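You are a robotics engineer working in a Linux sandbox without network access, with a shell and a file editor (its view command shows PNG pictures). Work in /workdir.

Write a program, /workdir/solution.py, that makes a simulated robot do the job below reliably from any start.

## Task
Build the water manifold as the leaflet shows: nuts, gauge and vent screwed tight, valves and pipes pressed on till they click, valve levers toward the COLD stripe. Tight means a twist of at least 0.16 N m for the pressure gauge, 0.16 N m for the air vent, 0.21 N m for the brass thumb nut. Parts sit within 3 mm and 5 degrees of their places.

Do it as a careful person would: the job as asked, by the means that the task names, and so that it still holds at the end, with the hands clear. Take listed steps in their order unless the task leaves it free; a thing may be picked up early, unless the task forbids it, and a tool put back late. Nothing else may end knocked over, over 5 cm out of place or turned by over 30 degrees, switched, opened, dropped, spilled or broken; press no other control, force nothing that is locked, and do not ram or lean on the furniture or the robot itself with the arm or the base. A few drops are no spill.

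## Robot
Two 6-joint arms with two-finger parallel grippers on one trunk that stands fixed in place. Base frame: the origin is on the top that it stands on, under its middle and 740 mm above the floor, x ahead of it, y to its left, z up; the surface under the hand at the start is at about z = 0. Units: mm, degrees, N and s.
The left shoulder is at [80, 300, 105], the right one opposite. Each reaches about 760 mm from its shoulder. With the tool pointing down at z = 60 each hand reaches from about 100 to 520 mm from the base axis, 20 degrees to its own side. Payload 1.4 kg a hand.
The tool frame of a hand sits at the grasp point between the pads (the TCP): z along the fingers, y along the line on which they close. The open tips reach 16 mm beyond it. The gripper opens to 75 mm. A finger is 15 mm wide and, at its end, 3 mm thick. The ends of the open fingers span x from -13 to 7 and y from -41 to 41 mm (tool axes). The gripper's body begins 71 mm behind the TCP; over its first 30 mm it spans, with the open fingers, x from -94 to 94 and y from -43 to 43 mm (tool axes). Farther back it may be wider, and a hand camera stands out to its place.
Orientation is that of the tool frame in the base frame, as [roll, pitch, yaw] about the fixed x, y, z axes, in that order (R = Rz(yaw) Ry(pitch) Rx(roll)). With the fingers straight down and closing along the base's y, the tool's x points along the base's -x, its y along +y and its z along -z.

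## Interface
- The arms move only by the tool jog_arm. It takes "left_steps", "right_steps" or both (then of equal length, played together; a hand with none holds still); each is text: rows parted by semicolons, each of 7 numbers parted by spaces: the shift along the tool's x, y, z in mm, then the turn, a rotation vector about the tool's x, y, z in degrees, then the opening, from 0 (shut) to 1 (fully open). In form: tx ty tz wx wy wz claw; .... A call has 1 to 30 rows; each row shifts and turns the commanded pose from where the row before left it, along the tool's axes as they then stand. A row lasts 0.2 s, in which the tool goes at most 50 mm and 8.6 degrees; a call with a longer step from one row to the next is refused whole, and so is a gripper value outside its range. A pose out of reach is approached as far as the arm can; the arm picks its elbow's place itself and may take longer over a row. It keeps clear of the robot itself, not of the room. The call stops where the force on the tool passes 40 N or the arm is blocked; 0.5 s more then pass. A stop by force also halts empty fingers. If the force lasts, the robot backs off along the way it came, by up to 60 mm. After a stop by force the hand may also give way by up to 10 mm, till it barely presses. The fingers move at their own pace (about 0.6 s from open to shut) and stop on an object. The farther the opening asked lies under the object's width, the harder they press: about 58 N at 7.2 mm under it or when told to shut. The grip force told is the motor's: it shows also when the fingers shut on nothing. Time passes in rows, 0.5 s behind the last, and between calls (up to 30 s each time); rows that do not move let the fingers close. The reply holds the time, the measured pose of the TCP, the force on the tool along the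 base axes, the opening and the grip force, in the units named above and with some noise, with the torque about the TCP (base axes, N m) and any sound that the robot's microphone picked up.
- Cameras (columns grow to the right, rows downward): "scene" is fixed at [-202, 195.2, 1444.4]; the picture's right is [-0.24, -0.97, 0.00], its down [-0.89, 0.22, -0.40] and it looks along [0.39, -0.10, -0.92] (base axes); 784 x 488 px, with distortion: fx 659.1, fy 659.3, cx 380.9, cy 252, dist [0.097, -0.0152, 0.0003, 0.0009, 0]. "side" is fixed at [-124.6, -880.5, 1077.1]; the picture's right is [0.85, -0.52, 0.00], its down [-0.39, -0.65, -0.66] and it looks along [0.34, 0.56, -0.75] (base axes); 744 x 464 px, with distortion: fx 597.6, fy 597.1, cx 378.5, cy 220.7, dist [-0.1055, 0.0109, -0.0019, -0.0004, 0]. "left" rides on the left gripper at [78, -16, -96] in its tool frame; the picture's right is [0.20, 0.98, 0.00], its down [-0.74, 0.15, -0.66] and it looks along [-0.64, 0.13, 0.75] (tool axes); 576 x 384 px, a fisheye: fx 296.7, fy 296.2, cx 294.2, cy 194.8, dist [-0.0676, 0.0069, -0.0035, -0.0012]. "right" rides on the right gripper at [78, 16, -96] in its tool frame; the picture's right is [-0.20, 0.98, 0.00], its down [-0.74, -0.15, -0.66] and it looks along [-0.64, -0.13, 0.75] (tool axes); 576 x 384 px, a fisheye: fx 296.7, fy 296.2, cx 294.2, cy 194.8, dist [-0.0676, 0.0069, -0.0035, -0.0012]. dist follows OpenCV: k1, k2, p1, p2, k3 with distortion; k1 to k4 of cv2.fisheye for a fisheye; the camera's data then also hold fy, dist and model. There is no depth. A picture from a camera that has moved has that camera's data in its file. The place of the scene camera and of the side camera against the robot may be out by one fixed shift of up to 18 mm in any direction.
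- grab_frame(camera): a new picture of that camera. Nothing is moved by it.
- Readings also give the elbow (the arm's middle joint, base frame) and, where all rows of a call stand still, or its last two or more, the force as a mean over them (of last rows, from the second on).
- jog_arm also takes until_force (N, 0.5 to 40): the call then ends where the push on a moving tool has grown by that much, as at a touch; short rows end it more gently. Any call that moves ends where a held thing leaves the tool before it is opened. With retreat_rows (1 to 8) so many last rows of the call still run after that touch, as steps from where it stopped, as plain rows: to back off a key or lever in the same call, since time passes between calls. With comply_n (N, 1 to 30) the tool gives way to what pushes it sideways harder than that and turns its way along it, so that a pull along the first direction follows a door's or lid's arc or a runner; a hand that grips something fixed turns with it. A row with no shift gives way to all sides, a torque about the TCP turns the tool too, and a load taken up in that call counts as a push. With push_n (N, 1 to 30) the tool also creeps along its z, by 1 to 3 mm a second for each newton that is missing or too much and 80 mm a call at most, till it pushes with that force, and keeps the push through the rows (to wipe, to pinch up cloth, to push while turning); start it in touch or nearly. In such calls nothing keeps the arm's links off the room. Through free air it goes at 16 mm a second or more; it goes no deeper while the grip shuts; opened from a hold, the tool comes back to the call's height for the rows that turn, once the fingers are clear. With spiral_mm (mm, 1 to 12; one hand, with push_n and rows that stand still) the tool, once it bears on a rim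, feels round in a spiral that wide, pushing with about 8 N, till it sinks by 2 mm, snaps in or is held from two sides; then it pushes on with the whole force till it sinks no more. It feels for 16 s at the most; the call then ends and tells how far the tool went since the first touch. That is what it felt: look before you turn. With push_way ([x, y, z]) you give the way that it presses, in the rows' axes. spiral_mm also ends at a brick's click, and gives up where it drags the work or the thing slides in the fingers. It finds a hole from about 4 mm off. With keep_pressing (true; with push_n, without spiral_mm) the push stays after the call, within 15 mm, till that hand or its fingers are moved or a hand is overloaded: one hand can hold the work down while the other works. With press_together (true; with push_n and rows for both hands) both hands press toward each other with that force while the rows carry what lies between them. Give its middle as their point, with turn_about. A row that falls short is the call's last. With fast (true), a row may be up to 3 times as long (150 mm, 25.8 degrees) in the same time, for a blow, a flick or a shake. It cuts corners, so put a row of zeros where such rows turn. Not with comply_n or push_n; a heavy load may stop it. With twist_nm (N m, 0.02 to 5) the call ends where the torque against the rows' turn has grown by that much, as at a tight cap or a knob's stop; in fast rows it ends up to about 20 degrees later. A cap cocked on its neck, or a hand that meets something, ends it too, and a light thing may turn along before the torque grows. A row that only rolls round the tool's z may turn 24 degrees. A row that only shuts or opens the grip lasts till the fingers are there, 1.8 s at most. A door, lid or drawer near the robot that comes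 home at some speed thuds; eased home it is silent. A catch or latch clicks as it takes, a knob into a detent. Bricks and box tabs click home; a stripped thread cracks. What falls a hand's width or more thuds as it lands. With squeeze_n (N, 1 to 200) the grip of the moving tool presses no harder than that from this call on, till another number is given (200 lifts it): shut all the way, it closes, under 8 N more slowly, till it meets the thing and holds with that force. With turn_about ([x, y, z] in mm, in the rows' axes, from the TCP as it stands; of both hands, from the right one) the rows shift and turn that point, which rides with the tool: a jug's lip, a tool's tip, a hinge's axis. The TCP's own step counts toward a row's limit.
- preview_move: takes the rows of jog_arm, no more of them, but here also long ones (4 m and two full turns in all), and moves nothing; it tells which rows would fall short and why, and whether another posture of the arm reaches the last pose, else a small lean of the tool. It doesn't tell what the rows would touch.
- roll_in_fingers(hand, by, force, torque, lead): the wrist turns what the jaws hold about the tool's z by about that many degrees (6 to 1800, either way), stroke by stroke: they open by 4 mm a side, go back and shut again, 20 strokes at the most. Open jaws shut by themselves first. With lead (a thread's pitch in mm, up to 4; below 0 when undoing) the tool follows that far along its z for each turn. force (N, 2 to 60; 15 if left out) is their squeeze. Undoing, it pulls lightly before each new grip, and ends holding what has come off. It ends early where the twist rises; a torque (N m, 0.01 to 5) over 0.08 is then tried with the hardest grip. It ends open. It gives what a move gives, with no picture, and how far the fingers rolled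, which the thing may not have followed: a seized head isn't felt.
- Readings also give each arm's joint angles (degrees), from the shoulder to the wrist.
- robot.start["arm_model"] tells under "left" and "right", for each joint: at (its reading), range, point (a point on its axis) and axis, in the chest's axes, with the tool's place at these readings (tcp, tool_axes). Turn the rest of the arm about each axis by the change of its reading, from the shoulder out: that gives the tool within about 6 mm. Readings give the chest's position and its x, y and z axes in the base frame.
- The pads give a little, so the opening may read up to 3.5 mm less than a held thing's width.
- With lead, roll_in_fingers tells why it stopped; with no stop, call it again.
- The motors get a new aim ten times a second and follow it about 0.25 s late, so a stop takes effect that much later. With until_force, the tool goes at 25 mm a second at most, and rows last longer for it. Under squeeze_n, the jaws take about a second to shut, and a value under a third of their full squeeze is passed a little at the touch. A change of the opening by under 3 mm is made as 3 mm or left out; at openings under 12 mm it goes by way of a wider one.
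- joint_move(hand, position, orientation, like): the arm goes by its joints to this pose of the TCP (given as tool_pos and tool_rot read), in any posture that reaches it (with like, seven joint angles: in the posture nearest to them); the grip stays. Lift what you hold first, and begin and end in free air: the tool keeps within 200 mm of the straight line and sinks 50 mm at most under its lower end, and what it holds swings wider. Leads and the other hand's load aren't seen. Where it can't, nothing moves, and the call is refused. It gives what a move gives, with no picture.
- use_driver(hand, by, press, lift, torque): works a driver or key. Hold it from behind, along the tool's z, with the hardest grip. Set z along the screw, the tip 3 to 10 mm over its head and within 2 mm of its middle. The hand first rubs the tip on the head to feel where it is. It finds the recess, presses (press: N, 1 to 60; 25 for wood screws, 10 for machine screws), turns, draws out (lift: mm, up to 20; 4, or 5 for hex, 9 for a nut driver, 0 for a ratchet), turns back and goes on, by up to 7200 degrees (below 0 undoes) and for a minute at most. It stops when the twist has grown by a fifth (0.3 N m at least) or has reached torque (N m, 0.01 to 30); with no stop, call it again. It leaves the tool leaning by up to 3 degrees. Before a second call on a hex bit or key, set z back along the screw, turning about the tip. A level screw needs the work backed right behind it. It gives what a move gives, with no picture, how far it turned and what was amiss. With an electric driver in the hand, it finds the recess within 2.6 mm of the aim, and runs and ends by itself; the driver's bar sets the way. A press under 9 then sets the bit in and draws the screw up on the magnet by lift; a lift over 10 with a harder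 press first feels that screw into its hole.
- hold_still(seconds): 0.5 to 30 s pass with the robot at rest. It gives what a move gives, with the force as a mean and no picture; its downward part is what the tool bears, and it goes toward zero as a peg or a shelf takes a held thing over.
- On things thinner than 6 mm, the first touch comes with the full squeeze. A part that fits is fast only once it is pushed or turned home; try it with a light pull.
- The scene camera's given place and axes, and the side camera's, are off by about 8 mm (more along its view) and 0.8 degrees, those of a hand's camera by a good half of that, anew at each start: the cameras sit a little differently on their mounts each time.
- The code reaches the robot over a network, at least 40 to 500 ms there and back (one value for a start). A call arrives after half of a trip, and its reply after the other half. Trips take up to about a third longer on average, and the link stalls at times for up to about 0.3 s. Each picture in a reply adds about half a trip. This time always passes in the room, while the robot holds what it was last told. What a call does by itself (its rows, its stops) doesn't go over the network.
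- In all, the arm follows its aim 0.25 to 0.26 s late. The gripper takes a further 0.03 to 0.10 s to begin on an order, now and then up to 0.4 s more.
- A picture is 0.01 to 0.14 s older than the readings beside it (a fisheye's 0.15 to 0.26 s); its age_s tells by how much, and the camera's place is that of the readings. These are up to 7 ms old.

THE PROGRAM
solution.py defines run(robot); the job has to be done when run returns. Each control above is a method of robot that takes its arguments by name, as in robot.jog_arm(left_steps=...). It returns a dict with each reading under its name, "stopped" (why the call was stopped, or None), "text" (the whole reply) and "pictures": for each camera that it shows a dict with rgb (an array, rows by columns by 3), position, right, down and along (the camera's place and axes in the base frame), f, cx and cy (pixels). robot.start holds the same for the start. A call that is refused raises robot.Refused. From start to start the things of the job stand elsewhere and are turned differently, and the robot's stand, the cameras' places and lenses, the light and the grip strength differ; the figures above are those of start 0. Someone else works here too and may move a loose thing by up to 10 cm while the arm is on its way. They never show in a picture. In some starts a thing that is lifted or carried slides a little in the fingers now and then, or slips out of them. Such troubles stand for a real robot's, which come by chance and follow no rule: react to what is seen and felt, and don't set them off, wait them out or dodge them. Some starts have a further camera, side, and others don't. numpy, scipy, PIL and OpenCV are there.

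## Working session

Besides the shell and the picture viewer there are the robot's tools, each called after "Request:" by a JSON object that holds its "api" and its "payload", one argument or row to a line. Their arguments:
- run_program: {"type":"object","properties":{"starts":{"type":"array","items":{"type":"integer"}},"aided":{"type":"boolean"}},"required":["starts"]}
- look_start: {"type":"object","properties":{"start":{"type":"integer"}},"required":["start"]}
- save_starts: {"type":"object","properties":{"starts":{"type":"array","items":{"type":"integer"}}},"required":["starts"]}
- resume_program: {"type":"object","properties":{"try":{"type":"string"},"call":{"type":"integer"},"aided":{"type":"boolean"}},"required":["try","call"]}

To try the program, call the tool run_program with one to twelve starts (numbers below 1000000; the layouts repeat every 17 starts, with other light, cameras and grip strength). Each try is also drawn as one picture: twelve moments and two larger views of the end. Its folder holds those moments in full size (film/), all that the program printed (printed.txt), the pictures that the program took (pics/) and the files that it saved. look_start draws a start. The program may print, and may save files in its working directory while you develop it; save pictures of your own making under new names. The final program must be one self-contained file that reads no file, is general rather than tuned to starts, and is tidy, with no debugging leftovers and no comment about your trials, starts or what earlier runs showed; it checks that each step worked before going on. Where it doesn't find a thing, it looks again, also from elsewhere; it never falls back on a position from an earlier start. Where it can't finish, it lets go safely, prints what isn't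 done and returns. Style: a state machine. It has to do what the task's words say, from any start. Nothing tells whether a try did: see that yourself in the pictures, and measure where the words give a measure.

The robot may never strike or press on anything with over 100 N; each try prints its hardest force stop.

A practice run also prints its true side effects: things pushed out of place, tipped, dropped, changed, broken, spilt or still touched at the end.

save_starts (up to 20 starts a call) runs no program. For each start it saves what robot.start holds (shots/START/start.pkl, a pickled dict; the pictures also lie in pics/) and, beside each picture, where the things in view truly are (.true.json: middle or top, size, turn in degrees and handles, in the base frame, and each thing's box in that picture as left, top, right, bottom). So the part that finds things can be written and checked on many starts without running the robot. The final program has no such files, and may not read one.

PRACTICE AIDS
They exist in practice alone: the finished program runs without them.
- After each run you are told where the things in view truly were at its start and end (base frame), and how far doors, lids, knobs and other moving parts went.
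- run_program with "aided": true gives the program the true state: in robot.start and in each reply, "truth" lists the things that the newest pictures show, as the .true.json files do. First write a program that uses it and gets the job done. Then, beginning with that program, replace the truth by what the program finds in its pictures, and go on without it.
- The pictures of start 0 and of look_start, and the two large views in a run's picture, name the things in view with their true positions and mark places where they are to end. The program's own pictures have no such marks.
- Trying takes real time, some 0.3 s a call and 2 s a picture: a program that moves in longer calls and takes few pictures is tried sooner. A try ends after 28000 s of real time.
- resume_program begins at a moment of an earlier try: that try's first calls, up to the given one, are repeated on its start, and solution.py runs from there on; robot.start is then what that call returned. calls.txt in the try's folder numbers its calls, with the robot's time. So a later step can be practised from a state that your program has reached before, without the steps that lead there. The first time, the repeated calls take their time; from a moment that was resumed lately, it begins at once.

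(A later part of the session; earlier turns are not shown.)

```bash
cd /workdir; cat src/12_machine.py
```

```text
# ------------------------------------------------------------------------- the state machine

MOST_SETBACKS, MOST_ROBOT_SECONDS, MOST_REAL_SECONDS = 16, 4300.0, 25000.0
KNOWN_FLOOR, MOST_SKEW, MOST_MISSES, MOST_DRAGS = 48.0, 2.4, 3, 4
EASY_RANGE, GRIP_RANGE = 560.0, 635.0


class State(enum.Enum):
    RISE = "take the hands up"
    CHART = "chart the table with the fixed camera"
    SURVEY = "find the plate"
    CALIBRATE = "look at the plate from all round, to learn where the arms and cameras truly are"
    CHOOSE = "choose the next step of the leaflet and a part for it"
    SEARCH = "look where missing parts may lie"
    INSPECT = "look closely at the chosen part"
    DRAG = "draw the chosen part nearer, if it lies too far for a grip"
    PICK = "take the chosen part"
    CARRY = "take the held part toward its seat, or to a stop on the table for another grip"
    ENTER = "bring the held part onto its seat"
    CHECK = "see that the part is on its seat"
    FASTEN = "screw or press a placed part home"
    ALIGN = "turn a valve's lever to where it belongs"
    RELOCATE = "find the plate again"
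    RECOVER = "take stock after a setback"
    FINISH = "put down what is held, take the hands away and tell what is not done"
    END = "nothing more to do"


class Job:
    """Each state is run by the method of its name, which returns the next state."""

    def __init__(self, robot):
        self.robot, self.crew, self.began = robot, Fitter(robot), time.monotonic()
        self.bench = self.crew.bench
        self.troubles = (Setback, robot.Refused, ValueError, IndexError, cv2.error)
        self.step = self.part = self.route = self.stroke = self.groping = self.attempt = self.calibration = None
        self.overviews, self.shots, self.inspected = [], [], set()
        self.shown_plate, self.charted, self.skew = None, False, 0.0
        self.setbacks = self.searches = self.plans = self.picks = self.misses = self.drags = 0

    def run(self):
        state = State.RISE
        while state is not State.END:
            try:
                state = getattr(self, state.name.lower())()
            except self.troubles as trouble:
                print(f"Setback in state {state.name}: {trouble}")
                self.setbacks += 1
                state = State.RELOCATE if isinstance(trouble, Astray) else State.RECOVER
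            if state is not State.END and self.exhausted():
                state = State.FINISH

    def exhausted(self):
        return (self.setbacks > MOST_SETBACKS or time.monotonic() - self.began > MOST_REAL_SECONDS
                or self.crew.busy.reply["time_s"] > MOST_ROBOT_SECONDS)

    def nearest_hands(self, place):
        return sorted(self.crew.hands,
                      key=lambda hand: norm(place - shoulder(hand.side)) - 60 * (hand is self.crew.busy))

    def rise(self):
        crew = self.crew
        self.overviews = [crew.overview(self.robot.start["pictures"]["scene"])]
        for hand in crew.hands:
            hand.follow([hand.q, raised(hand.q, 35), PARKED], lambda postures: True)
        return State.CHART

    def chart(self):
        crew, self.charted = self.crew, True
        self.overviews.append(crew.overview(self.robot.grab_frame(camera="scene")["pictures"]["scene"]))
        for view in self.overviews:
            self.bench.chart.note(view, [], 5.0)
        self.bench.plate = self.shown_plate = spot_plate(self.overviews)
        return State.CHOOSE

    def survey(self):
        hand = self.crew.go_exploring()
        if hand is None:
            return self.search_anew()
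        view = self.crew.look(hand)
        self.bench.chart.note(view, [])
        self.bench.plate = spot_plate([view])
        return State.CHOOSE

    def calibrate(self):
        crew, bench, centre = self.crew, self.bench, self.bench.plate[:3, 3]
        hand, *later = [hand for hand in self.nearest_hands(centre) if not hand.calibrated]
        shots, good = [], 0
        for bearing in np.arange(-90, 151, 60) + 25 * self.setbacks:
            if crew.go_and_face([hand], centre, (260, 340, 450), 25, bearing):
                shots.append((hand, hand.picture(), hand.q, hand.slack))
        hand.find_mount([shot[1] for shot in shots])
        if later:
            bench.plate = spot_plate(crew.view_of(*shot) for shot in shots[::2])
            if bench.plate is None:
                raise Setback("the plate is not where it seemed to be")
            self.calibration = Calibration(crew.hands, bench.plate)
        for shot in shots:
            view = crew.view_of(*shot)
            found = fit_plate(view, PLATE.solids, self.calibration.plate)
            good += found.score > 0.66 and self.calibration.update(hand, *shot[2:], view, found)
        if good < 2 and self.setbacks < 2:
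            raise Setback(f"the {hand.name} camera does not make out the plate")
        bench.plate, hand.calibrated = self.calibration.plate, True
        self.shots += shots
        if not later:
            self.chart_anew()
        return State.CHOOSE

    def chart_anew(self):
        """Goes through all pictures so far again, now that it is known from where they were taken."""
        bench = self.bench
        bench.chart = Chart()
        for view in self.overviews:
            if self.shown_plate is not None and gap(self.shown_plate, bench.plate)[0] < 60:
                view.pose = shift(*(bench.plate - self.shown_plate)[:3, 3]) @ view.pose
            bench.chart.note(view, bench.built(), 5.0)
        for shot in self.shots:
            bench.absorb(self.crew.view_of(*shot), 520)
        self.overviews, self.shots, self.setbacks = [], [], 0

    def choose(self):
        bench, todo = self.bench, [step for step in self.bench.steps if not step.done]
        if not self.charted:
            return State.CHART
        if bench.plate is None:
            return State.SURVEY
        if not all(hand.calibrated for hand in self.crew.hands):
            return State.CALIBRATE
        if not todo:
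            return State.FINISH
        step = min(todo, key=lambda step: (step.panel, not step.placed, step.failures // 3,
                                           step.kind is VENT, -norm((bench.plate @ step.seat)[:2, 3])))
        self.step, self.picks = step, self.picks * (step is self.step)
        if step.placed:
            return State.CHECK if step.fast else State.FASTEN
        self.part = min(bench.parts(step.kind), default=None, key=lambda part: (
            part.failures // 2, not bench.on_plate(part), shoulder_range(part.centre) - 200 * part.quality))
        if self.crew.floor > KNOWN_FLOOR and any(bench.lacking(other.kind, SURE) > 0 for other in todo):
            return State.SEARCH
        self.crew.floor = KNOWN_FLOOR
        return State.SEARCH if bench.lacking(step.kind) > 0 else self.fetch()

    def fetch(self):
        part = self.part
        return State.PICK if part.quality >= SURE and part.kind.radius < 100 and not part.failures else State.INSPECT

    def search(self):
        bench, hand = self.bench, self.crew.go_exploring()
        if hand is not None:
            bench.absorb(self.crew.look(hand), 560)
            return State.CHOOSE
        self.crew.floor = KNOWN_FLOOR
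        if self.part is not None and (self.part.quality > 0 or not self.part.failures):
            return self.fetch()
        self.part = next((part for part in bench.loose if part not in self.inspected and part.failures < 2
                          and (part.quality < SURE or bench.lacking(part.kind) < 0)), None)
        return self.search_anew() if self.part is None else State.INSPECT

    def search_anew(self):
        self.searches += 1
        self.bench.chart.interest = 1.0 * in_workspace(CHART)
        return State.CHOOSE if self.searches < 4 else State.FINISH

    def inspect(self):
        crew, bench, part = self.crew, self.bench, self.part
        size = 60 * (part.kind.radius > 100 or part.hole is not None)
        hand = crew.go_and_face(self.nearest_hands(part.centre), part.centre, size + np.array([200, 250, 320, 400]),
                                15 + 12 * (part.failures % 2), 110 * part.failures if part.failures else None)
        if hand is not None and part in bench.absorb(crew.look(hand), 470):
            self.inspected.add(part)
            return State.PICK if part.kind is self.step.kind else State.CHOOSE
        if part not in bench.loose:
            return State.CHOOSE
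        if part.failures % 3 == 2 and not part.hole:
            bench.lose(part)
        raise Setback(f"the {part.kind.name} is not made out")

    def drag(self):
        self.drags += 1
        self.inspected.discard(self.part)
        self.crew.drag(*self.stroke)
        return State.INSPECT

    def plan_drag(self, part):
        """The hand, the part and the tool poses for drawing a far part nearer, or None."""
        if part.kind not in SMALL_KINDS or shoulder_range(part.centre) < EASY_RANGE or self.drags >= MOST_DRAGS:
            return None
        hand = min(self.crew.hands, key=lambda hand: norm(part.centre - shoulder(hand.side)))
        tools = drag_stroke(self.bench, hand.arm, part)
        return None if tools is None else (hand, part, tools)

    def pick(self):
        crew, bench, part, kind = self.crew, self.bench, self.part, self.part.kind
        bench.find_top(part)
        self.route = Route(bench, crew.hands, part, self.step, bold=part.failures > 2)
        self.stroke = self.plan_drag(part)
        too_far = self.stroke and shoulder_range(part.centre) > GRIP_RANGE - 30 * part.failures
        choice = None if too_far else self.route.pick(crew.busy)
        if choice is None:
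            if part not in self.inspected:
                return State.INSPECT
            if self.stroke:
                return State.DRAG
            raise Setback(f"there is no way to grip the {kind.name}")
        hand, skew, symmetry, grip = choice
        aligned, planned = part.pose @ symmetry, part.askew(skew) @ symmetry @ kind.grips[grip]
        self.attempt = hand, planned
        crew.go_above(hand, hovering(hand.arm, planned, top_of(kind, part.pose)),
                      widest_opening(self.route.terrains[hand], planned, kind.widths[grip]))
        seen = part in bench.absorb(crew.look(hand), 240)
        if part not in bench.loose:
            return State.CHOOSE
        if not seen and part not in self.inspected:
            return State.INSPECT
        part.turn_toward(aligned, kind.symmetries)
        tool = part.askew(skew) @ kind.grips[grip]
        terrain = self.route.terrain(hand)
        cramped = pose_costs(terrain, lifted(tool, np.arange(3.0)), kind.widths[grip] - np.array([0, 2, 3]), 0.0,
                             draw_of(part) - 3).min() >= NEVER
        if cramped or max(gap(tool, planned)) > (16 if self.plans % 5 < 2 else 30):
            self.inspected.add(part)
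            self.plans += 1
            if self.plans % 5 == 0:
                raise Setback(f"no planned grip fits the {kind.name}")
            return State.PICK
        self.picks, self.plans = self.picks + 1, 0
        if self.picks % 8 == 0:
            raise Setback(f"the {kind.name} gets no nearer to its seat")
        self.inspected.discard(part)
        crew.take(hand, part, skew, grip, terrain)
        self.groping, self.attempt, self.misses = None, None, MOST_MISSES * skew.any()
        return State.CARRY

    def carry(self):
        crew, hold, step = self.crew, self.crew.hold, self.step
        crew.look(hold.hand)
        unclear = hold.score < 0.3 and self.picks < 3
        stop, symmetry = self.route.put(hold.hand, hold.grasp, hold.width, self.misses < MOST_MISSES and not unclear)
        if symmetry is None:
            crew.let_go()
            raise Setback(f"there is no place to put the {step.kind.name}")
        hold.grasp = hold.grasp @ inv(symmetry)
        if stop is None:
            return State.ENTER
        self.attempt = hold.hand, hold.tool_for(stop[0])
        crew.set_down(*stop)
        self.attempt = None
        return State.PICK if hold.part.quality >= SURE and not unclear else State.INSPECT

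    def enter(self):
        crew, hold, step, joint = self.crew, self.crew.hold, self.step, self.step.joint
        self.misses += 1
        if joint.way == "screw":
            crew.face_thread(step)
        before, tool = hold.grasp, hold.tool_for(self.bench.plate @ step.seat)
        self.attempt = hold.hand, tool
        crew.go_above(hold.hand, leaned(hold.hand.arm, shift(z=joint.entry + 6) @ tool))
        view = crew.look(hold.hand)
        seat, (slid, swung) = crew.sight_seat(view, step), gap(before, hold.grasp)
        if slid > 4 or swung > 6:
            self.groping = self.attempt = None
            return State.CARRY
        if self.groping is None or slid > 1.5:
            self.groping = Groping(joint.play, seat[:3, 3] - view.eye)
        for _ in range(4):
            felt = crew.peck(joint, seat, self.groping)
            if felt is not None:
                if {"lay": crew.lay, "press": crew.press, "screw": crew.screw_on}[joint.way](step, felt):
                    step.placed, self.attempt = True, None
                    crew.release([step])
                    return State.CHECK
                crew.back_off(joint, hold.tool_for(felt))
        self.attempt = None
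        raise Setback(f"the {step.kind.name} does not go onto its seat")

    def check(self):
        bench, step = self.bench, self.step
        sighting, off = self.crew.see_placed(step)
        if sighting.refuted and sighting.fit.score < 0.45:
            step.placed, step.fast, step.turned, step.fastenings, self.part = False, False, 0.0, 0, None
            bench.drop(step.kind, sighting.centre)
            raise Setback(f"the {step.kind.name} is not on its seat")
        if not step.fast:
            return State.FASTEN
        if step.kind in VALVES.values() and abs(off[5]) > MOST_SKEW and step.fastenings < 3:
            self.skew = off[5]
            return State.ALIGN
        return self.tick_off()

    def fasten(self):
        step = self.step
        step.fastenings += 1
        if step.fastenings > 3:
            return self.tick_off()
        (self.crew.screw_down if step.joint.way == "screw" else self.crew.thumb)(step)
        return State.CHECK

    def align(self):
        self.step.fastenings += 1
        self.crew.align(self.step, self.skew)
        return State.CHECK

    def tick_off(self):
        bench, step = self.bench, self.step
        step.done, self.crew.plate_confirmed, self.part = True, False, None
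        self.setbacks = self.searches = self.picks = self.drags = 0
        for hand in self.crew.hands:
            hand.arm.wariness = 0.0
        if all(other.placed for other in bench.steps if other.kind is step.kind):
            for surplus in bench.parts(step.kind):
                bench.lose(surplus)
        return State.CHOOSE

    def relocate(self):
        crew, bench, centre = self.crew, self.bench, self.bench.plate[:3, 3]
        hands = [crew.hold.hand] if crew.hold else self.nearest_hands(centre)
        hand = crew.go_and_face(hands, centre, (360, 430, 500), 25, 70 * (self.setbacks - 1))
        if hand is None:
            raise Setback("no camera gets a view of the plate")
        view = crew.look(hand)
        found = max((fit_plate(view, bench.assembly(), T) for T in (bench.plate, spot_plate([view])) if T is not None),
                    key=lambda each: each.score)
        if found.score < 0.42:
            raise Astray("the plate is not made out")
        bench.plate, crew.plate_confirmed = levelled(found.pose), True
        return State.RECOVER

    def recover(self):
        crew, bench, hold = self.crew, self.bench, self.crew.hold
        for failed in (self.step, self.part):
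            if failed is not None:
                failed.failures += 1
        bench.mishaps += [self.attempt] * (self.attempt is not None)
        self.attempt = None
        if hold is not None:
            hold.hand.play([hold.hand.aim], rest=True)
            if not hold.empty:
                self.route = Route(bench, crew.hands, hold.part, self.step)
                return State.CARRY
            bench.drop(hold.part.kind, hold.pose[:3, 3])
            crew.hold = None
            hold.hand.carry(0.0, np.zeros(3))
        if crew.busy.opening == 0:
            crew.busy.relax()
            crew.busy.set_opening(opening_for(crew.busy.width, 15))
        return State.CHOOSE

    def finish(self):
        crew = self.crew
        for action in (self.put_away, crew.let_go, *(functools.partial(crew.park, hand) for hand in crew.hands)):
            try:
                action()
            except self.troubles as trouble:
                print(f"Setback while clearing up: {trouble}")
        undone = [step for step in self.bench.steps if not step.fast]
        for step in undone:
            print(f"Not done: the {step.kind.name} of panel {step.panel} is not {'fast' if step.placed else 'fitted'}.")
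        if not undone:
            print("The manifold is built.")
        return State.END

    def put_away(self):
        hold = self.crew.hold
        if hold is not None and not hold.empty:
            stop, symmetry = self.route.put(hold.hand, hold.grasp, hold.width, seat_allowed=False)
            if stop is not None:
                hold.grasp = hold.grasp @ inv(symmetry)
                self.crew.set_down(*stop)


def run(robot):
    Job(robot).run()
```

```bash
cd /workdir; cat src/10_skills.py src/11_joints.py
```

```text
# ------------------------------------------------------------------- moving, looking, gripping

SLIDES = np.array([twist([x, 0, z, 0, angle, 0])
                   for x, z, angle in grid(range(-9, 10, 3), range(-6, 16, 3), range(-24, 25, 6))])


@dataclass
class Hold:
    """A part between the fingers of a hand, with its pose in the tool's frame and how well it shows.

    Until it has been seen there, it may also sit in one of the poses maybe.
    """
    hand: Hand
    part: Part
    grasp: np.ndarray
    width: float
    score: float = 1.0
    span: float = 0.0
    maybe: tuple = ()

    @property
    def pose(self):
        return self.hand.tool @ self.grasp

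    @property
    def empty(self):
        return self.hand.width < 0.5 * self.width

    def tool_for(self, pose):
        return pose @ inv(self.grasp)


class Crew:
    """Both hands at the bench. Only one is busy at a time, while the other waits high up."""

    def __init__(self, robot):
        self.robot, self.bench = robot, Bench()
        self.hands = [Hand(robot, name) for name in SIDE]
        self.busy, self.hold, self.floor = self.hands[0], None, 130.0
        self.chance, self.plate_confirmed = np.random.default_rng(0), False

    def other(self, hand):
        return self.hands[hand is self.hands[0]]

    def terrain(self, hand, without=()):
        return Terrain(self.bench.heights(without), hand.arm, self.floor)

    def load(self, hand):
        return apply(self.hold.grasp, self.hold.part.kind.hull) if self.hold and self.hold.hand is hand else None

    def go(self, hand, q, opening=None):
        """Takes an arm to a posture by a free way, where its fingers are to have the given opening.

        An arm that has been waiting is anchored first, since any stop changes the commanded poses of both.
        """
        if q is not PARKED:
            self.park(self.other(hand))
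            if hand is not self.busy:
                hand.anchor()
            self.busy = hand
        terrain, load = self.terrain(hand), self.load(hand)
        if opening is not None and (terrain.admits(hand.q[None], opening, NEAR)[0] or opening < hand.opening):
            hand.opening = opening
        width = round(hand.width) if load is not None else hand.opening
        path = find_path(terrain, hand.q, q, width, load)
        if path is None:
            raise Setback(f"the {hand.name} arm has no free way")
        hand.follow(path, lambda postures: terrain.admits(postures, width, ROOMY, load), 80 if load is None else 42)
        if opening is not None and hand.opening != opening:
            hand.set_opening(opening)

    def park(self, hand):
        if np.abs(hand.q - PARKED).max() > 8:
            self.go(hand, PARKED)

    def go_above(self, hand, tool, opening=None):
        """Goes to just short of a pose that is to be reached with a run-up. Empty fingers open fully if they can."""
        q = hand.joints_for(tool, -1.0) - DOWNWARD * FRICTION_LEAD * RUN_UP[0]
        q = np.clip(q, LIMITS[:, 0] + 1.5, LIMITS[:, 1] - 1.5)
        if opening is not None and self.terrain(hand).admits(q[None], FULL_OPENING, NEAR)[0]:
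            opening = FULL_OPENING
        self.go(hand, q, opening)

    def go_and_face(self, hands, target, distances, steepness, bearing=None):
        """Points the camera of the first of these hands that can at a target, and returns that hand."""
        heights = self.bench.heights()
        for distance, hand in itertools.product(distances, hands):
            q, steep = viewpoints(hand.arm, target, distance)
            load, terrain = self.load(hand), Terrain(heights, hand.arm, self.floor)
            ok = terrain.admits(q, FULL_OPENING, WIDE, load) & (hand.arm.room(q) > 4) & (steep < 62)
            if ok.any():
                q, eyes = q[ok], (hand.arm.frames(q[ok])[-1] @ hand.mount)[:, :3, 3]
                sight = target + unit(eyes - target)[:, None] * np.arange(40, 160, 10)[:, None]
                cost = (8 * np.abs(steep[ok] - steepness) + 0.1 * travel_cost(q, hand.q)
                        + 400 * (heights[cells(sight[..., :2])] > sight[..., 2]).any(1)
                        + 120 * ~terrain.admits(q, FULL_OPENING, ROOMY, load))
                if bearing is not None:
                    cost += 4 * np.abs(wrap(heading(target - eyes) - heading(target - shoulder(hand.side)) - bearing))
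                for posture in q[np.argsort(cost)][:12:4]:
                    if find_path(terrain, hand.q, posture, FULL_OPENING, load) is not None:
                        self.go(hand, posture, FULL_OPENING if load is None else None)
                        return hand
        return None

    def go_exploring(self):
        """Takes a camera to where it sees most of what is of interest. Returns its hand, if there is any such."""
        chart, heights, best = self.bench.chart, self.bench.heights(), (1.2, None, None)
        interest = cv2.blur(chart.interest * (heights[::CHART_STEP, ::CHART_STEP] < 170), (4, 4))[::4, ::4]
        points, weights = CHART[::4, ::4][interest > 0.04], interest[interest > 0.04] ** 1.5
        for hand in self.hands if len(points) else ():
            q = np.vstack([self.chance.uniform([-110, -40, 30, 0, 30, -115], [110, 50, 140, 86, 150, 115], (2500, 6)),
                           viewpoints(hand.arm, points[weights.argmax()], 300)[0][::3]])
            q = q[Terrain(heights, hand.arm, self.floor).admits(q, FULL_OPENING, ROOMY)][-900:]
            if len(q):
                gains = hand.coverage(q, points) @ weights
                gains /= 1 + travel_cost(q, hand.q) / 3000 + 0.5 * (hand is not self.busy)
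                best = max(best, (gains.max(), hand, q[gains.argmax()]), key=lambda option: option[0])
        _, hand, q = best
        if hand is not None:
            chart.interest *= 1 - 0.5 * np.vstack([hand.coverage(q[None], row) for row in CHART])
            self.go(hand, q, FULL_OPENING)
        return hand

    def overview(self, picture):
        """The view of the fixed camera, in which the robot is left out."""
        view = View(picture, given_pose(picture), wood_tone([picture["rgb"]]))
        view.cover = [(STAND, np.eye(4))] + [body for hand in self.hands for body in arm_bodies(hand.side, hand.q)]
        return view

    def view_of(self, hand, picture, q, slack):
        view = hand.view_of(picture, q, slack)
        view.cover += [(STAND, np.eye(4)), *arm_bodies(-hand.side, PARKED)]
        return view

    def look(self, hand):
        """A new view from a hand's camera, in which a part that the hand holds has been found anew."""
        view = self.view_of(hand, hand.picture(), hand.q, hand.slack)
        if self.load(hand) is not None:
            self.feel(view)
            view.cover.append((self.hold.part.kind.solids, self.hold.pose))
        return view

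    def feel(self, view):
        """Measures how the held part sits between the fingers, where it may have slid."""
        hold, kind, tool = self.hold, self.hold.part.kind, self.hold.hand.tool
        if hold.empty:
            raise Setback(f"the {kind.name} has slipped out")
        others = self.bench.bodies()

        def fitted(pose):
            lever = np.eye(6)
            lever[:3, 3:] = np.radians(np.cross(np.eye(3), apply(inv(pose), tool[:3, 3])).T)
            prior = lever.T @ belief(pose, (2.0, 0.6, 2.0), (1.5, 2.0, 1.5 if kind.radius > 50 else 3.0), tool) @ lever
            return fit(view, kind.solids, pose, prior, others, (12, 7, 4, 2, 2))

        found = max((fitted(tool @ grasp) for grasp in (hold.grasp, *hold.maybe)), key=lambda each: each.score)
        if found.score < min(hold.score - 0.08, 0.55):
            poses = tool @ SLIDES @ hold.grasp
            votes = Evidence(view).weigh(kind, poses)[0][:, 0]
            slid = max((fitted(pose) for pose in poses[np.argsort(-votes)[:9:3]]), key=lambda each: each.score)
            found = slid if slid.score > found.score + 0.08 else found
        hold.grasp, hold.score, hold.maybe = inv(tool) @ found.pose, found.score, ()

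    def take(self, hand, part, skew, grip, terrain):
        """From just above a part, goes down, shuts the fingers on it and lifts it."""
        kind, width = part.kind, part.kind.widths[grip]
        planned = part.askew(skew) @ kind.grips[grip]
        tool, above = shift(z=-part.sunk) @ planned, hovering(hand.arm, planned, top_of(kind, part.pose))
        hand.opening = widest_opening(terrain, planned, width)
        hand.settle(above, 2.0)
        stopped = hand.glide(tool) or hand.tool[2, 3] - tool[2, 3] > 3 and hand.glide(tool)
        blocked = bool(stopped) or hand.tool[2, 3] - tool[2, 3] > 5
        off = untwist(inv(hand.tool) @ tool) * [1, 0, 1, 0, 1, 0]
        if not blocked:
            hand.set_opening(0)
        if blocked or not -5 < hand.width - width < 4 + 3 * skew.any():
            part.quality = 0.0
            self.withdraw(hand, widest_opening(terrain, planned, max(width, hand.width * (not blocked))), above)
            raise Setback(f"the fingers did not get hold of the {kind.name}")
        self.bench.loose.remove(part)
        self.hold = Hold(hand, part, twist(off) @ inv(kind.grips[grip]), hand.width)
        self.hold.maybe = (twist(off) @ inv(planned) @ part.pose,) if skew.any() else ()
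        hand.carry(kind.weight, apply(self.hold.grasp, kind.middle))
        clear = lifted(tool, draw_of(part)) if part.hole else above
        part.hole, part.handled = None, True
        if hand.glide(clear, 12, rest=True):
            raise Setback(f"the {kind.name} does not come up")

    def drag(self, hand, part, tools):
        """Draws a part along with shut fingers that run through these poses."""
        before, after = leaned(hand.arm, shift(z=top_of(part.kind, part.pose) + 12) @ tools[[0, -1]])
        self.go(hand, hand.joints_for(before, 0.0), 0)
        part.move(shift(*0.85 * (tools[-1] - tools[0])[:3, 3]) @ part.pose, 0.0)
        part.handled = True
        if not hand.glide(tools[0], 6):
            hand.sweep(tools, 2.0)
        hand.glide(after, rest=True)

    def withdraw(self, hand, opening, above):
        """Opens the fingers gently and lifts them clear."""
        hand.relax()
        hand.set_opening(opening)
        hand.carry(0.0, np.zeros(3))
        hand.glide(above, 10, rest=True)

    def release(self, without=()):
        """Lets go of the held part where it is."""
        hand, kind, width, pose = self.hold.hand, self.hold.part.kind, self.hold.width, self.hold.pose
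        self.hold = None
        opening = widest_opening(self.terrain(hand, without), lifted(hand.tool, GRIP_SLACK), width)
        self.withdraw(hand, opening, hovering(hand.arm, hand.tool, top_of(kind, pose)))

    def let_go(self):
        """Lowers a part that is still held onto whatever is under it, and opens the fingers."""
        if self.hold is not None:
            hand, part = self.hold.hand, self.hold.part
            points = apply(self.hold.pose, part.kind.hull)
            fall = (points[:, 2] - self.bench.heights()[cells(points[:, :2])]).min()
            with contextlib.suppress(Setback):
                hand.glide(shift(z=-max(fall, 0)) @ hand.tool, 10)
            part.move(self.hold.pose, 0.0)
            self.bench.loose.append(part)
            self.release([part])

    def set_down(self, pose, rest):
        """Takes the held part to a pose on the table, after a look that the place is free, and lets go."""
        hold, hand, part = self.hold, self.hold.hand, self.hold.part
        self.go_above(hand, leaned(hand.arm, lifted(hold.tool_for(pose), 12)))
        self.bench.absorb(self.look(hand), 260)
        if grown(self.bench.heights(), 8)[cells(apply(pose, part.kind.hull)[:, :2])].max() > 1:
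            raise Setback(f"the place for the {part.kind.name} is not free")
        hand.settle(lifted(hold.tool_for(pose), 7), 4.5)
        hand.glide(lifted(hold.tool_for(pose), -1.5), 4)
        stays = np.allclose(pose, rest)
        part.move(shift(*(hold.pose - pose)[:2, 3]) @ rest, SURE if stays else 0.0)
        self.bench.loose.append(part)
        self.release([part])


# ------------------------------------------------------------------------- making the joints

OFFSETS = grid(*[np.arange(-6, 6.1, 0.5)] * 2)
PRESSES, THUMB_PRESSES = (22.0, 29.0, 36.0), (26.0, 34.0, 50.0)
LEVER_YAWS = np.arange(-70, 71, 10)
LONGEST_STROKE, TRIAL_STROKE, RUNNING_TWIST, ALIGN_LOSS = 205.0, 56.0, 0.3, 2.5


class Groping:
    """Where a hole may lie about the place at which it was seen, given where a part has not gone in."""

    def __init__(self, play, sight):
        along = OFFSETS @ unit(sight[:2])
        spread = (along / 1.5) ** 2 + (norm(OFFSETS) ** 2 - along ** 2) / 1.1 ** 2
        self.play, self.chances = play, (1 + spread / 4) ** -3.0

    def best(self):
        return OFFSETS[(sigmoid((self.play - norm(OFFSETS[:, None] - OFFSETS)) / 0.45) @ self.chances).argmax()]

    def missed(self, offset):
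        self.chances *= 1 - 0.85 * sigmoid((self.play - norm(OFFSETS - offset)) / 0.35)


class Fitter(Crew):
    """A crew that can bring parts onto their seats and make them fast."""

    def sight_seat(self, view, step):
        """A step's seat as a close view has it, which is what counts for the hand that took the view."""
        bench = self.bench
        found = fit(view, bench.assembly([step]), bench.plate, belief(bench.plate, (3, 3, 1.5), (0.3, 0.3, 0.8)),
                    [part.body for part in bench.loose], (12, 7, 4, 2, 2))
        if found.score < 0.36:
            if not self.plate_confirmed:
                raise Astray("the plate is not where it was")
            return bench.plate @ step.seat
        bench.plate = levelled(bench.plate @ twist(0.4 * untwist(inv(bench.plate) @ found.pose)))
        if step.carrier is None:
            return found.pose @ step.seat
        kind, carrier = step.carrier.kind, found.pose @ step.carrier.seat
        prior = belief(carrier, (0.5, 0.5, 0.15), (0.1, 0.1, 2.0 if kind.radius < 50 else 0.15))
        rest = [(bench.assembly([step, step.carrier]), found.pose)]
        refined = fit(view, kind.solids, carrier, prior, rest, (5, 3, 2))
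        return (refined.pose if refined.score > 0.4 else carrier) @ inv(step.carrier.seat) @ step.seat

    def see_placed(self, step):
        """What the busy hand's camera makes of a placed part, and how far off it is. A valve may be turned."""
        view = self.look(self.busy)
        pose, evidence = self.sight_seat(view, step) @ shift(z=step.rise), Evidence(view)
        fits = [fit(view, step.kind.solids, T, belief(T, (1.5, 1.5, 3.0), (1.0, 1.0, 4.0)), self.bench.bodies([step]),
                    (8, 5, 3, 2)) for T in pose @ turn("z", LEVER_YAWS if step.kind in VALVES.values() else [0])]
        sighting = max((Sighting(evidence, step.kind, found) for found in fits), key=lambda each: each.worth)
        return sighting, untwist(inv(pose) @ sighting.pose)

    def foot(self, seat):
        """Where the held part's foot is, from its seat along the world's axes."""
        return (self.hold.pose - seat)[:3, 3]

    def peck(self, joint, seat, groping):
        """Tries once to lower the held part onto its seat. Returns the seat as felt, or None."""
        hand, offset = self.hold.hand, groping.best()
        tool = shift(*offset) @ self.hold.tool_for(seat)
        hand.settle(shift(z=joint.entry + 3) @ tool, 1.2)
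        hand.glide(shift(z=joint.probe) @ tool, 3.5)
        foot = self.foot(seat)
        groping.missed(foot[:2])
        if foot[2] < joint.caught and norm(foot[:2] - offset) < joint.play + 4:
            return shift(*foot[:2]) @ seat
        self.back_off(joint, tool)
        return None

    def back_off(self, joint, tool):
        self.hold.hand.glide(leaned(self.hold.hand.arm, shift(z=joint.entry + 8) @ tool), 6)

    def lay(self, step, seat):
        """Lowers a part that is in its guides all the way. Tells whether it stays on its seat."""
        self.hold.hand.glide(shift(z=-2) @ self.hold.tool_for(seat @ shift(step.joint.bias)), 5)
        step.fast = self.foot(seat)[2] < 8
        return step.fast

    def bear_down(self, hand, point, forces, slipped):
        """Presses harder and harder at a point of the tool until something clicks, and tells whether it did."""
        clicks, last = hand.clicks, 4.0
        for force in forces:
            stopped = hand.exert(-UP * np.linspace(last, force, 5)[1:, None], point)
            last = force
            if stopped or hand.clicks > clicks or slipped():
                break
        if not stopped:
            hand.exert(-UP * np.linspace(last, 0, 3)[1:, None], point)
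        return hand.clicks > clicks

    def press(self, step, seat):
        """Presses the held part home, or leaves that to the fingertips if the hand leans too much for it.

        A valve that slides all the way and does not click is upside down.
        """
        hold, hand, clicks = self.hold, self.hold.hand, self.hold.hand.clicks
        hand.glide(shift(z=1) @ hold.tool_for(seat), 4)
        step.fast, slack = hand.clicks > clicks, self.foot(seat)[2] < 3.5 and not step.kind.round
        if step.fast or tilt_of(hand.tool) > 26:
            return True
        point = apply(hold.grasp, step.kind.middle * UP)
        step.fast = self.bear_down(hand, point, PRESSES, lambda: self.foot(seat)[2] < -11)
        if slack and not step.fast:
            self.back_off(step.joint, hold.tool_for(seat))
            hold.grasp = hold.grasp @ step.kind.over
            hold.part.turn_by(step.kind.over)
            raise Setback(f"the {step.kind.name} is upside down")
        return True

    def face_thread(self, step):
        """Turns the held part's frame to where the longest first stroke begins."""
        hold, seat = self.hold, self.bench.plate @ step.seat @ shift(z=step.rise)
        start, span = longest_arc(self.terrain(hold.hand), seat, inv(hold.grasp), hold.width,
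                                  top_of(step.kind, seat), step.joint.entry + 6 - step.rise)
        hold.grasp, hold.span = hold.grasp @ turn("z", -start), np.clip(span, 10, LONGEST_STROKE)

    def screw_on(self, step, seat):
        """Gives the held part its first turn, and tells by a light pull whether the thread has taken it."""
        hold, hand = self.hold, self.hold.hand
        turns = np.linspace(0, hold.span, int(hold.span / 8) + 2)
        hand.sweep(hold.tool_for(shift(z=step.rise) @ seat @ turn("z", -turns)), 3.0)
        before = hand.tool
        if hold.span > 140:
            hand.glide(leaned(hand.arm, shift(z=6.5) @ before), 3)
            if hand.tool[2, 3] - before[2, 3] > 3.8:
                hand.glide(leaned(hand.arm, shift(z=step.joint.entry + 8 - step.rise) @ before), 6)
                raise Setback(f"the thread has not taken the {step.kind.name}")
        step.turned = hold.span
        return True

    def face_step(self, hand, step, above, opening):
        """Goes above a placed part with empty fingers, and returns its seat as seen from there."""
        self.go_above(hand, above, opening)
        seat = self.sight_seat(self.look(hand), step)
        hand.opening = opening
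        return seat

    def come_over(self, step, holds, width, height, opening=None, extra_costs=0.0):
        """Brings empty fingers to a height over the best of some holds on a placed part. Returns hand and pose."""
        tools = self.bench.plate @ step.seat @ holds
        terrains = [self.terrain(hand, [step]) for hand in self.hands]
        costs = np.array([pose_costs(terrain, lifted(tools, GRIP_SLACK), width, 0.0, height) + extra_costs
                          + 3 * (hand is not self.busy) for hand, terrain in zip(self.hands, terrains)])
        if costs.min() >= NEVER:
            raise Setback(f"no finger gets to the {step.kind.name}")
        k, best = np.unravel_index(costs.argmin(), costs.shape)
        if opening is None:
            opening = widest_opening(terrains[k], tools[best], width)
        tool = self.face_step(self.hands[k], step, shift(z=height) @ tools[best], opening) @ holds[best]
        self.hands[k].settle(shift(z=height) @ tool, 1.5)
        return self.hands[k], tool

    def thumb(self, step):
        """Presses a placed part home from above with the fingertips, which stay apart over a valve's bore."""
        yaw, tilt = grid(range(0, 360, 15), (0, 8, 16, 24, 32)).T
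        holds = shift(z=step.kind.top) @ turn("z", yaw) @ turn("y", 180 - tilt) @ shift(*-FINGERTIP)
        height, opening = step.joint.entry + 4, 0 if step.kind.round else 14
        hand, tool = self.come_over(step, holds, opening, height, opening, tilt / 6)
        clicks = hand.clicks
        hand.glide(tool, 4)
        step.fast = hand.clicks > clicks or self.bear_down(hand, FINGERTIP, THUMB_PRESSES, lambda: False)
        hand.set_opening(0)
        hand.glide(shift(z=height) @ tool, 8, rest=True)
        hand.set_opening(opening_for(30, WIDE_GAP))

    def align(self, step, yaw):
        """Turns a valve on its stub until its lever points straight at the cold stripe."""
        kind, height = step.kind, 34.0
        holds = kind.grips[(kind.widths == kind.widths[0]) & (tilt_of(kind.grips) < 21)]
        hand, tool = self.come_over(step, turn("z", yaw) @ holds, kind.widths[0], height)
        opening = hand.opening
        try:
            if not hand.glide(tool):
                hand.set_opening(0)
                start, centre = hand.tool, apply(hand.tool, (-1.0, 0.0, 4.0))
                hand.sweep(np.array([turned_about(centre, -angle * UP) @ start
                                     for angle in np.linspace(0, yaw + np.sign(yaw) * ALIGN_LOSS, 6)]))
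        finally:
            self.withdraw(hand, opening, shift(z=height) @ tool)

    def best_strokes(self, step):
        """The hand and the hold that turn a placed part the farthest at a stroke, and that arc."""
        kind, options = step.kind, []
        seat = self.bench.plate @ step.seat @ shift(z=GRIP_SLACK)
        for hand in self.hands:
            terrain = self.terrain(hand, [step])
            for hold, width in zip(kind.grips, kind.widths):
                if tilt_of(hold) < 21:
                    start, span = longest_arc(terrain, seat, hold, width, top_of(kind, seat) + step.rise, step.rise)
                    span = min(span, LONGEST_STROKE)
                    merit = span - 3 * tilt_of(hold) + 10 * (hand is self.busy)
                    options += [(merit, hand, turn("z", start) @ hold, width, span)] * bool(span >= 30)
        if not options:
            raise Setback(f"no hand can turn the {kind.name}")
        return max(options, key=lambda option: option[0])[1:]

    def screw_down(self, step):
        """Runs a placed part down its thread, stroke by stroke, until it withstands the twist time and again.

        The reckoned torque is noisy, so a stall counts for less while the thread has not had its full turns.
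        Fingers that go on for long after those are slipping on a tight part.
        """
        hand, hold, width, span = self.best_strokes(step)
        terrain, joint = self.terrain(hand, [step]), step.joint

        def tools(seat, turns):
            return shift(z=step.rise) @ seat @ turn("z", -turns) @ hold

        def above(tool):
            return hovering(hand.arm, tool, top_of(step.kind, seat) + step.rise)

        seat, stalls = self.bench.plate @ step.seat, 0
        opening = min(widest_opening(terrain, lifted(tool, GRIP_SLACK), width)
                      for tool in tools(seat, np.linspace(0, span, 24)))
        seen = self.face_step(hand, step, above(tools(seat, 0.0)), opening)
        seat = shift(z=1) @ seen
        hand.settle(above(tools(seat, 0.0)), 1.8)
        try:
            hand.glide(tools(seat, 0.0))
            for _ in range(int(max(joint.degrees - step.turned, 0) / span) + 26):
                arc = min(span, joint.degrees - 25 - step.turned)
                trial = stalls > 0 or arc < 30
                angles = np.linspace(0, min(span, TRIAL_STROKE), 28) if trial else np.linspace(0, arc, int(arc / 8) + 2)
                twist_nm = joint.twist if trial else RUNNING_TWIST
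                reached, stalled = self.stroke(hand, tools(seat, angles), twist_nm, trial)
                if abs(hand.width - width) > 5:
                    raise Setback(f"the {step.kind.name} is not between the fingers")
                step.turned, stalls = step.turned + reached, (stalls + 1) * stalled
                beyond, felt = step.turned - joint.degrees, hand.tool @ inv(hold)
                step.fast = beyond > 420 or beyond > -25 and stalls >= 4 or beyond > -400 and stalls >= 8
                if step.fast:
                    break
                drift = np.r_[0.35 * (felt - seat)[:2, 3], 0.5 * (step.rise - (felt - seen)[2, 3])]
                if not stalled and norm(drift[:2]) < 1.4:
                    seat = shift(*np.clip((seat - seen)[:3, 3] + drift, (-4, -4, -2), 4)) @ seen
                hand.opening = opening
                hand.sweep(tools(seat, np.r_[np.linspace(max(reached, 8), 6, int(reached / 15) + 2), 2, 0]), fast=True)
        finally:
            self.withdraw(hand, opening, above(hand.tool))

    @staticmethod
    def stroke(hand, tools, twist_nm, with_care):
        """Shuts the fingers and turns them through poses. Returns how far they got, and whether they stalled."""
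        hand.opening = 0
        if with_care:
            hand.set_opening(0)
        stopped = hand.sweep(tools, 2.0, twist_nm=twist_nm) or ""
        first, middle, now = (heading(T[:3, 1]) for T in (tools[0], tools[len(tools) // 2], hand.tool))
        return max(wrap(first - middle) + wrap(middle - now), 0), "torque" in stopped or "twist" in stopped
```

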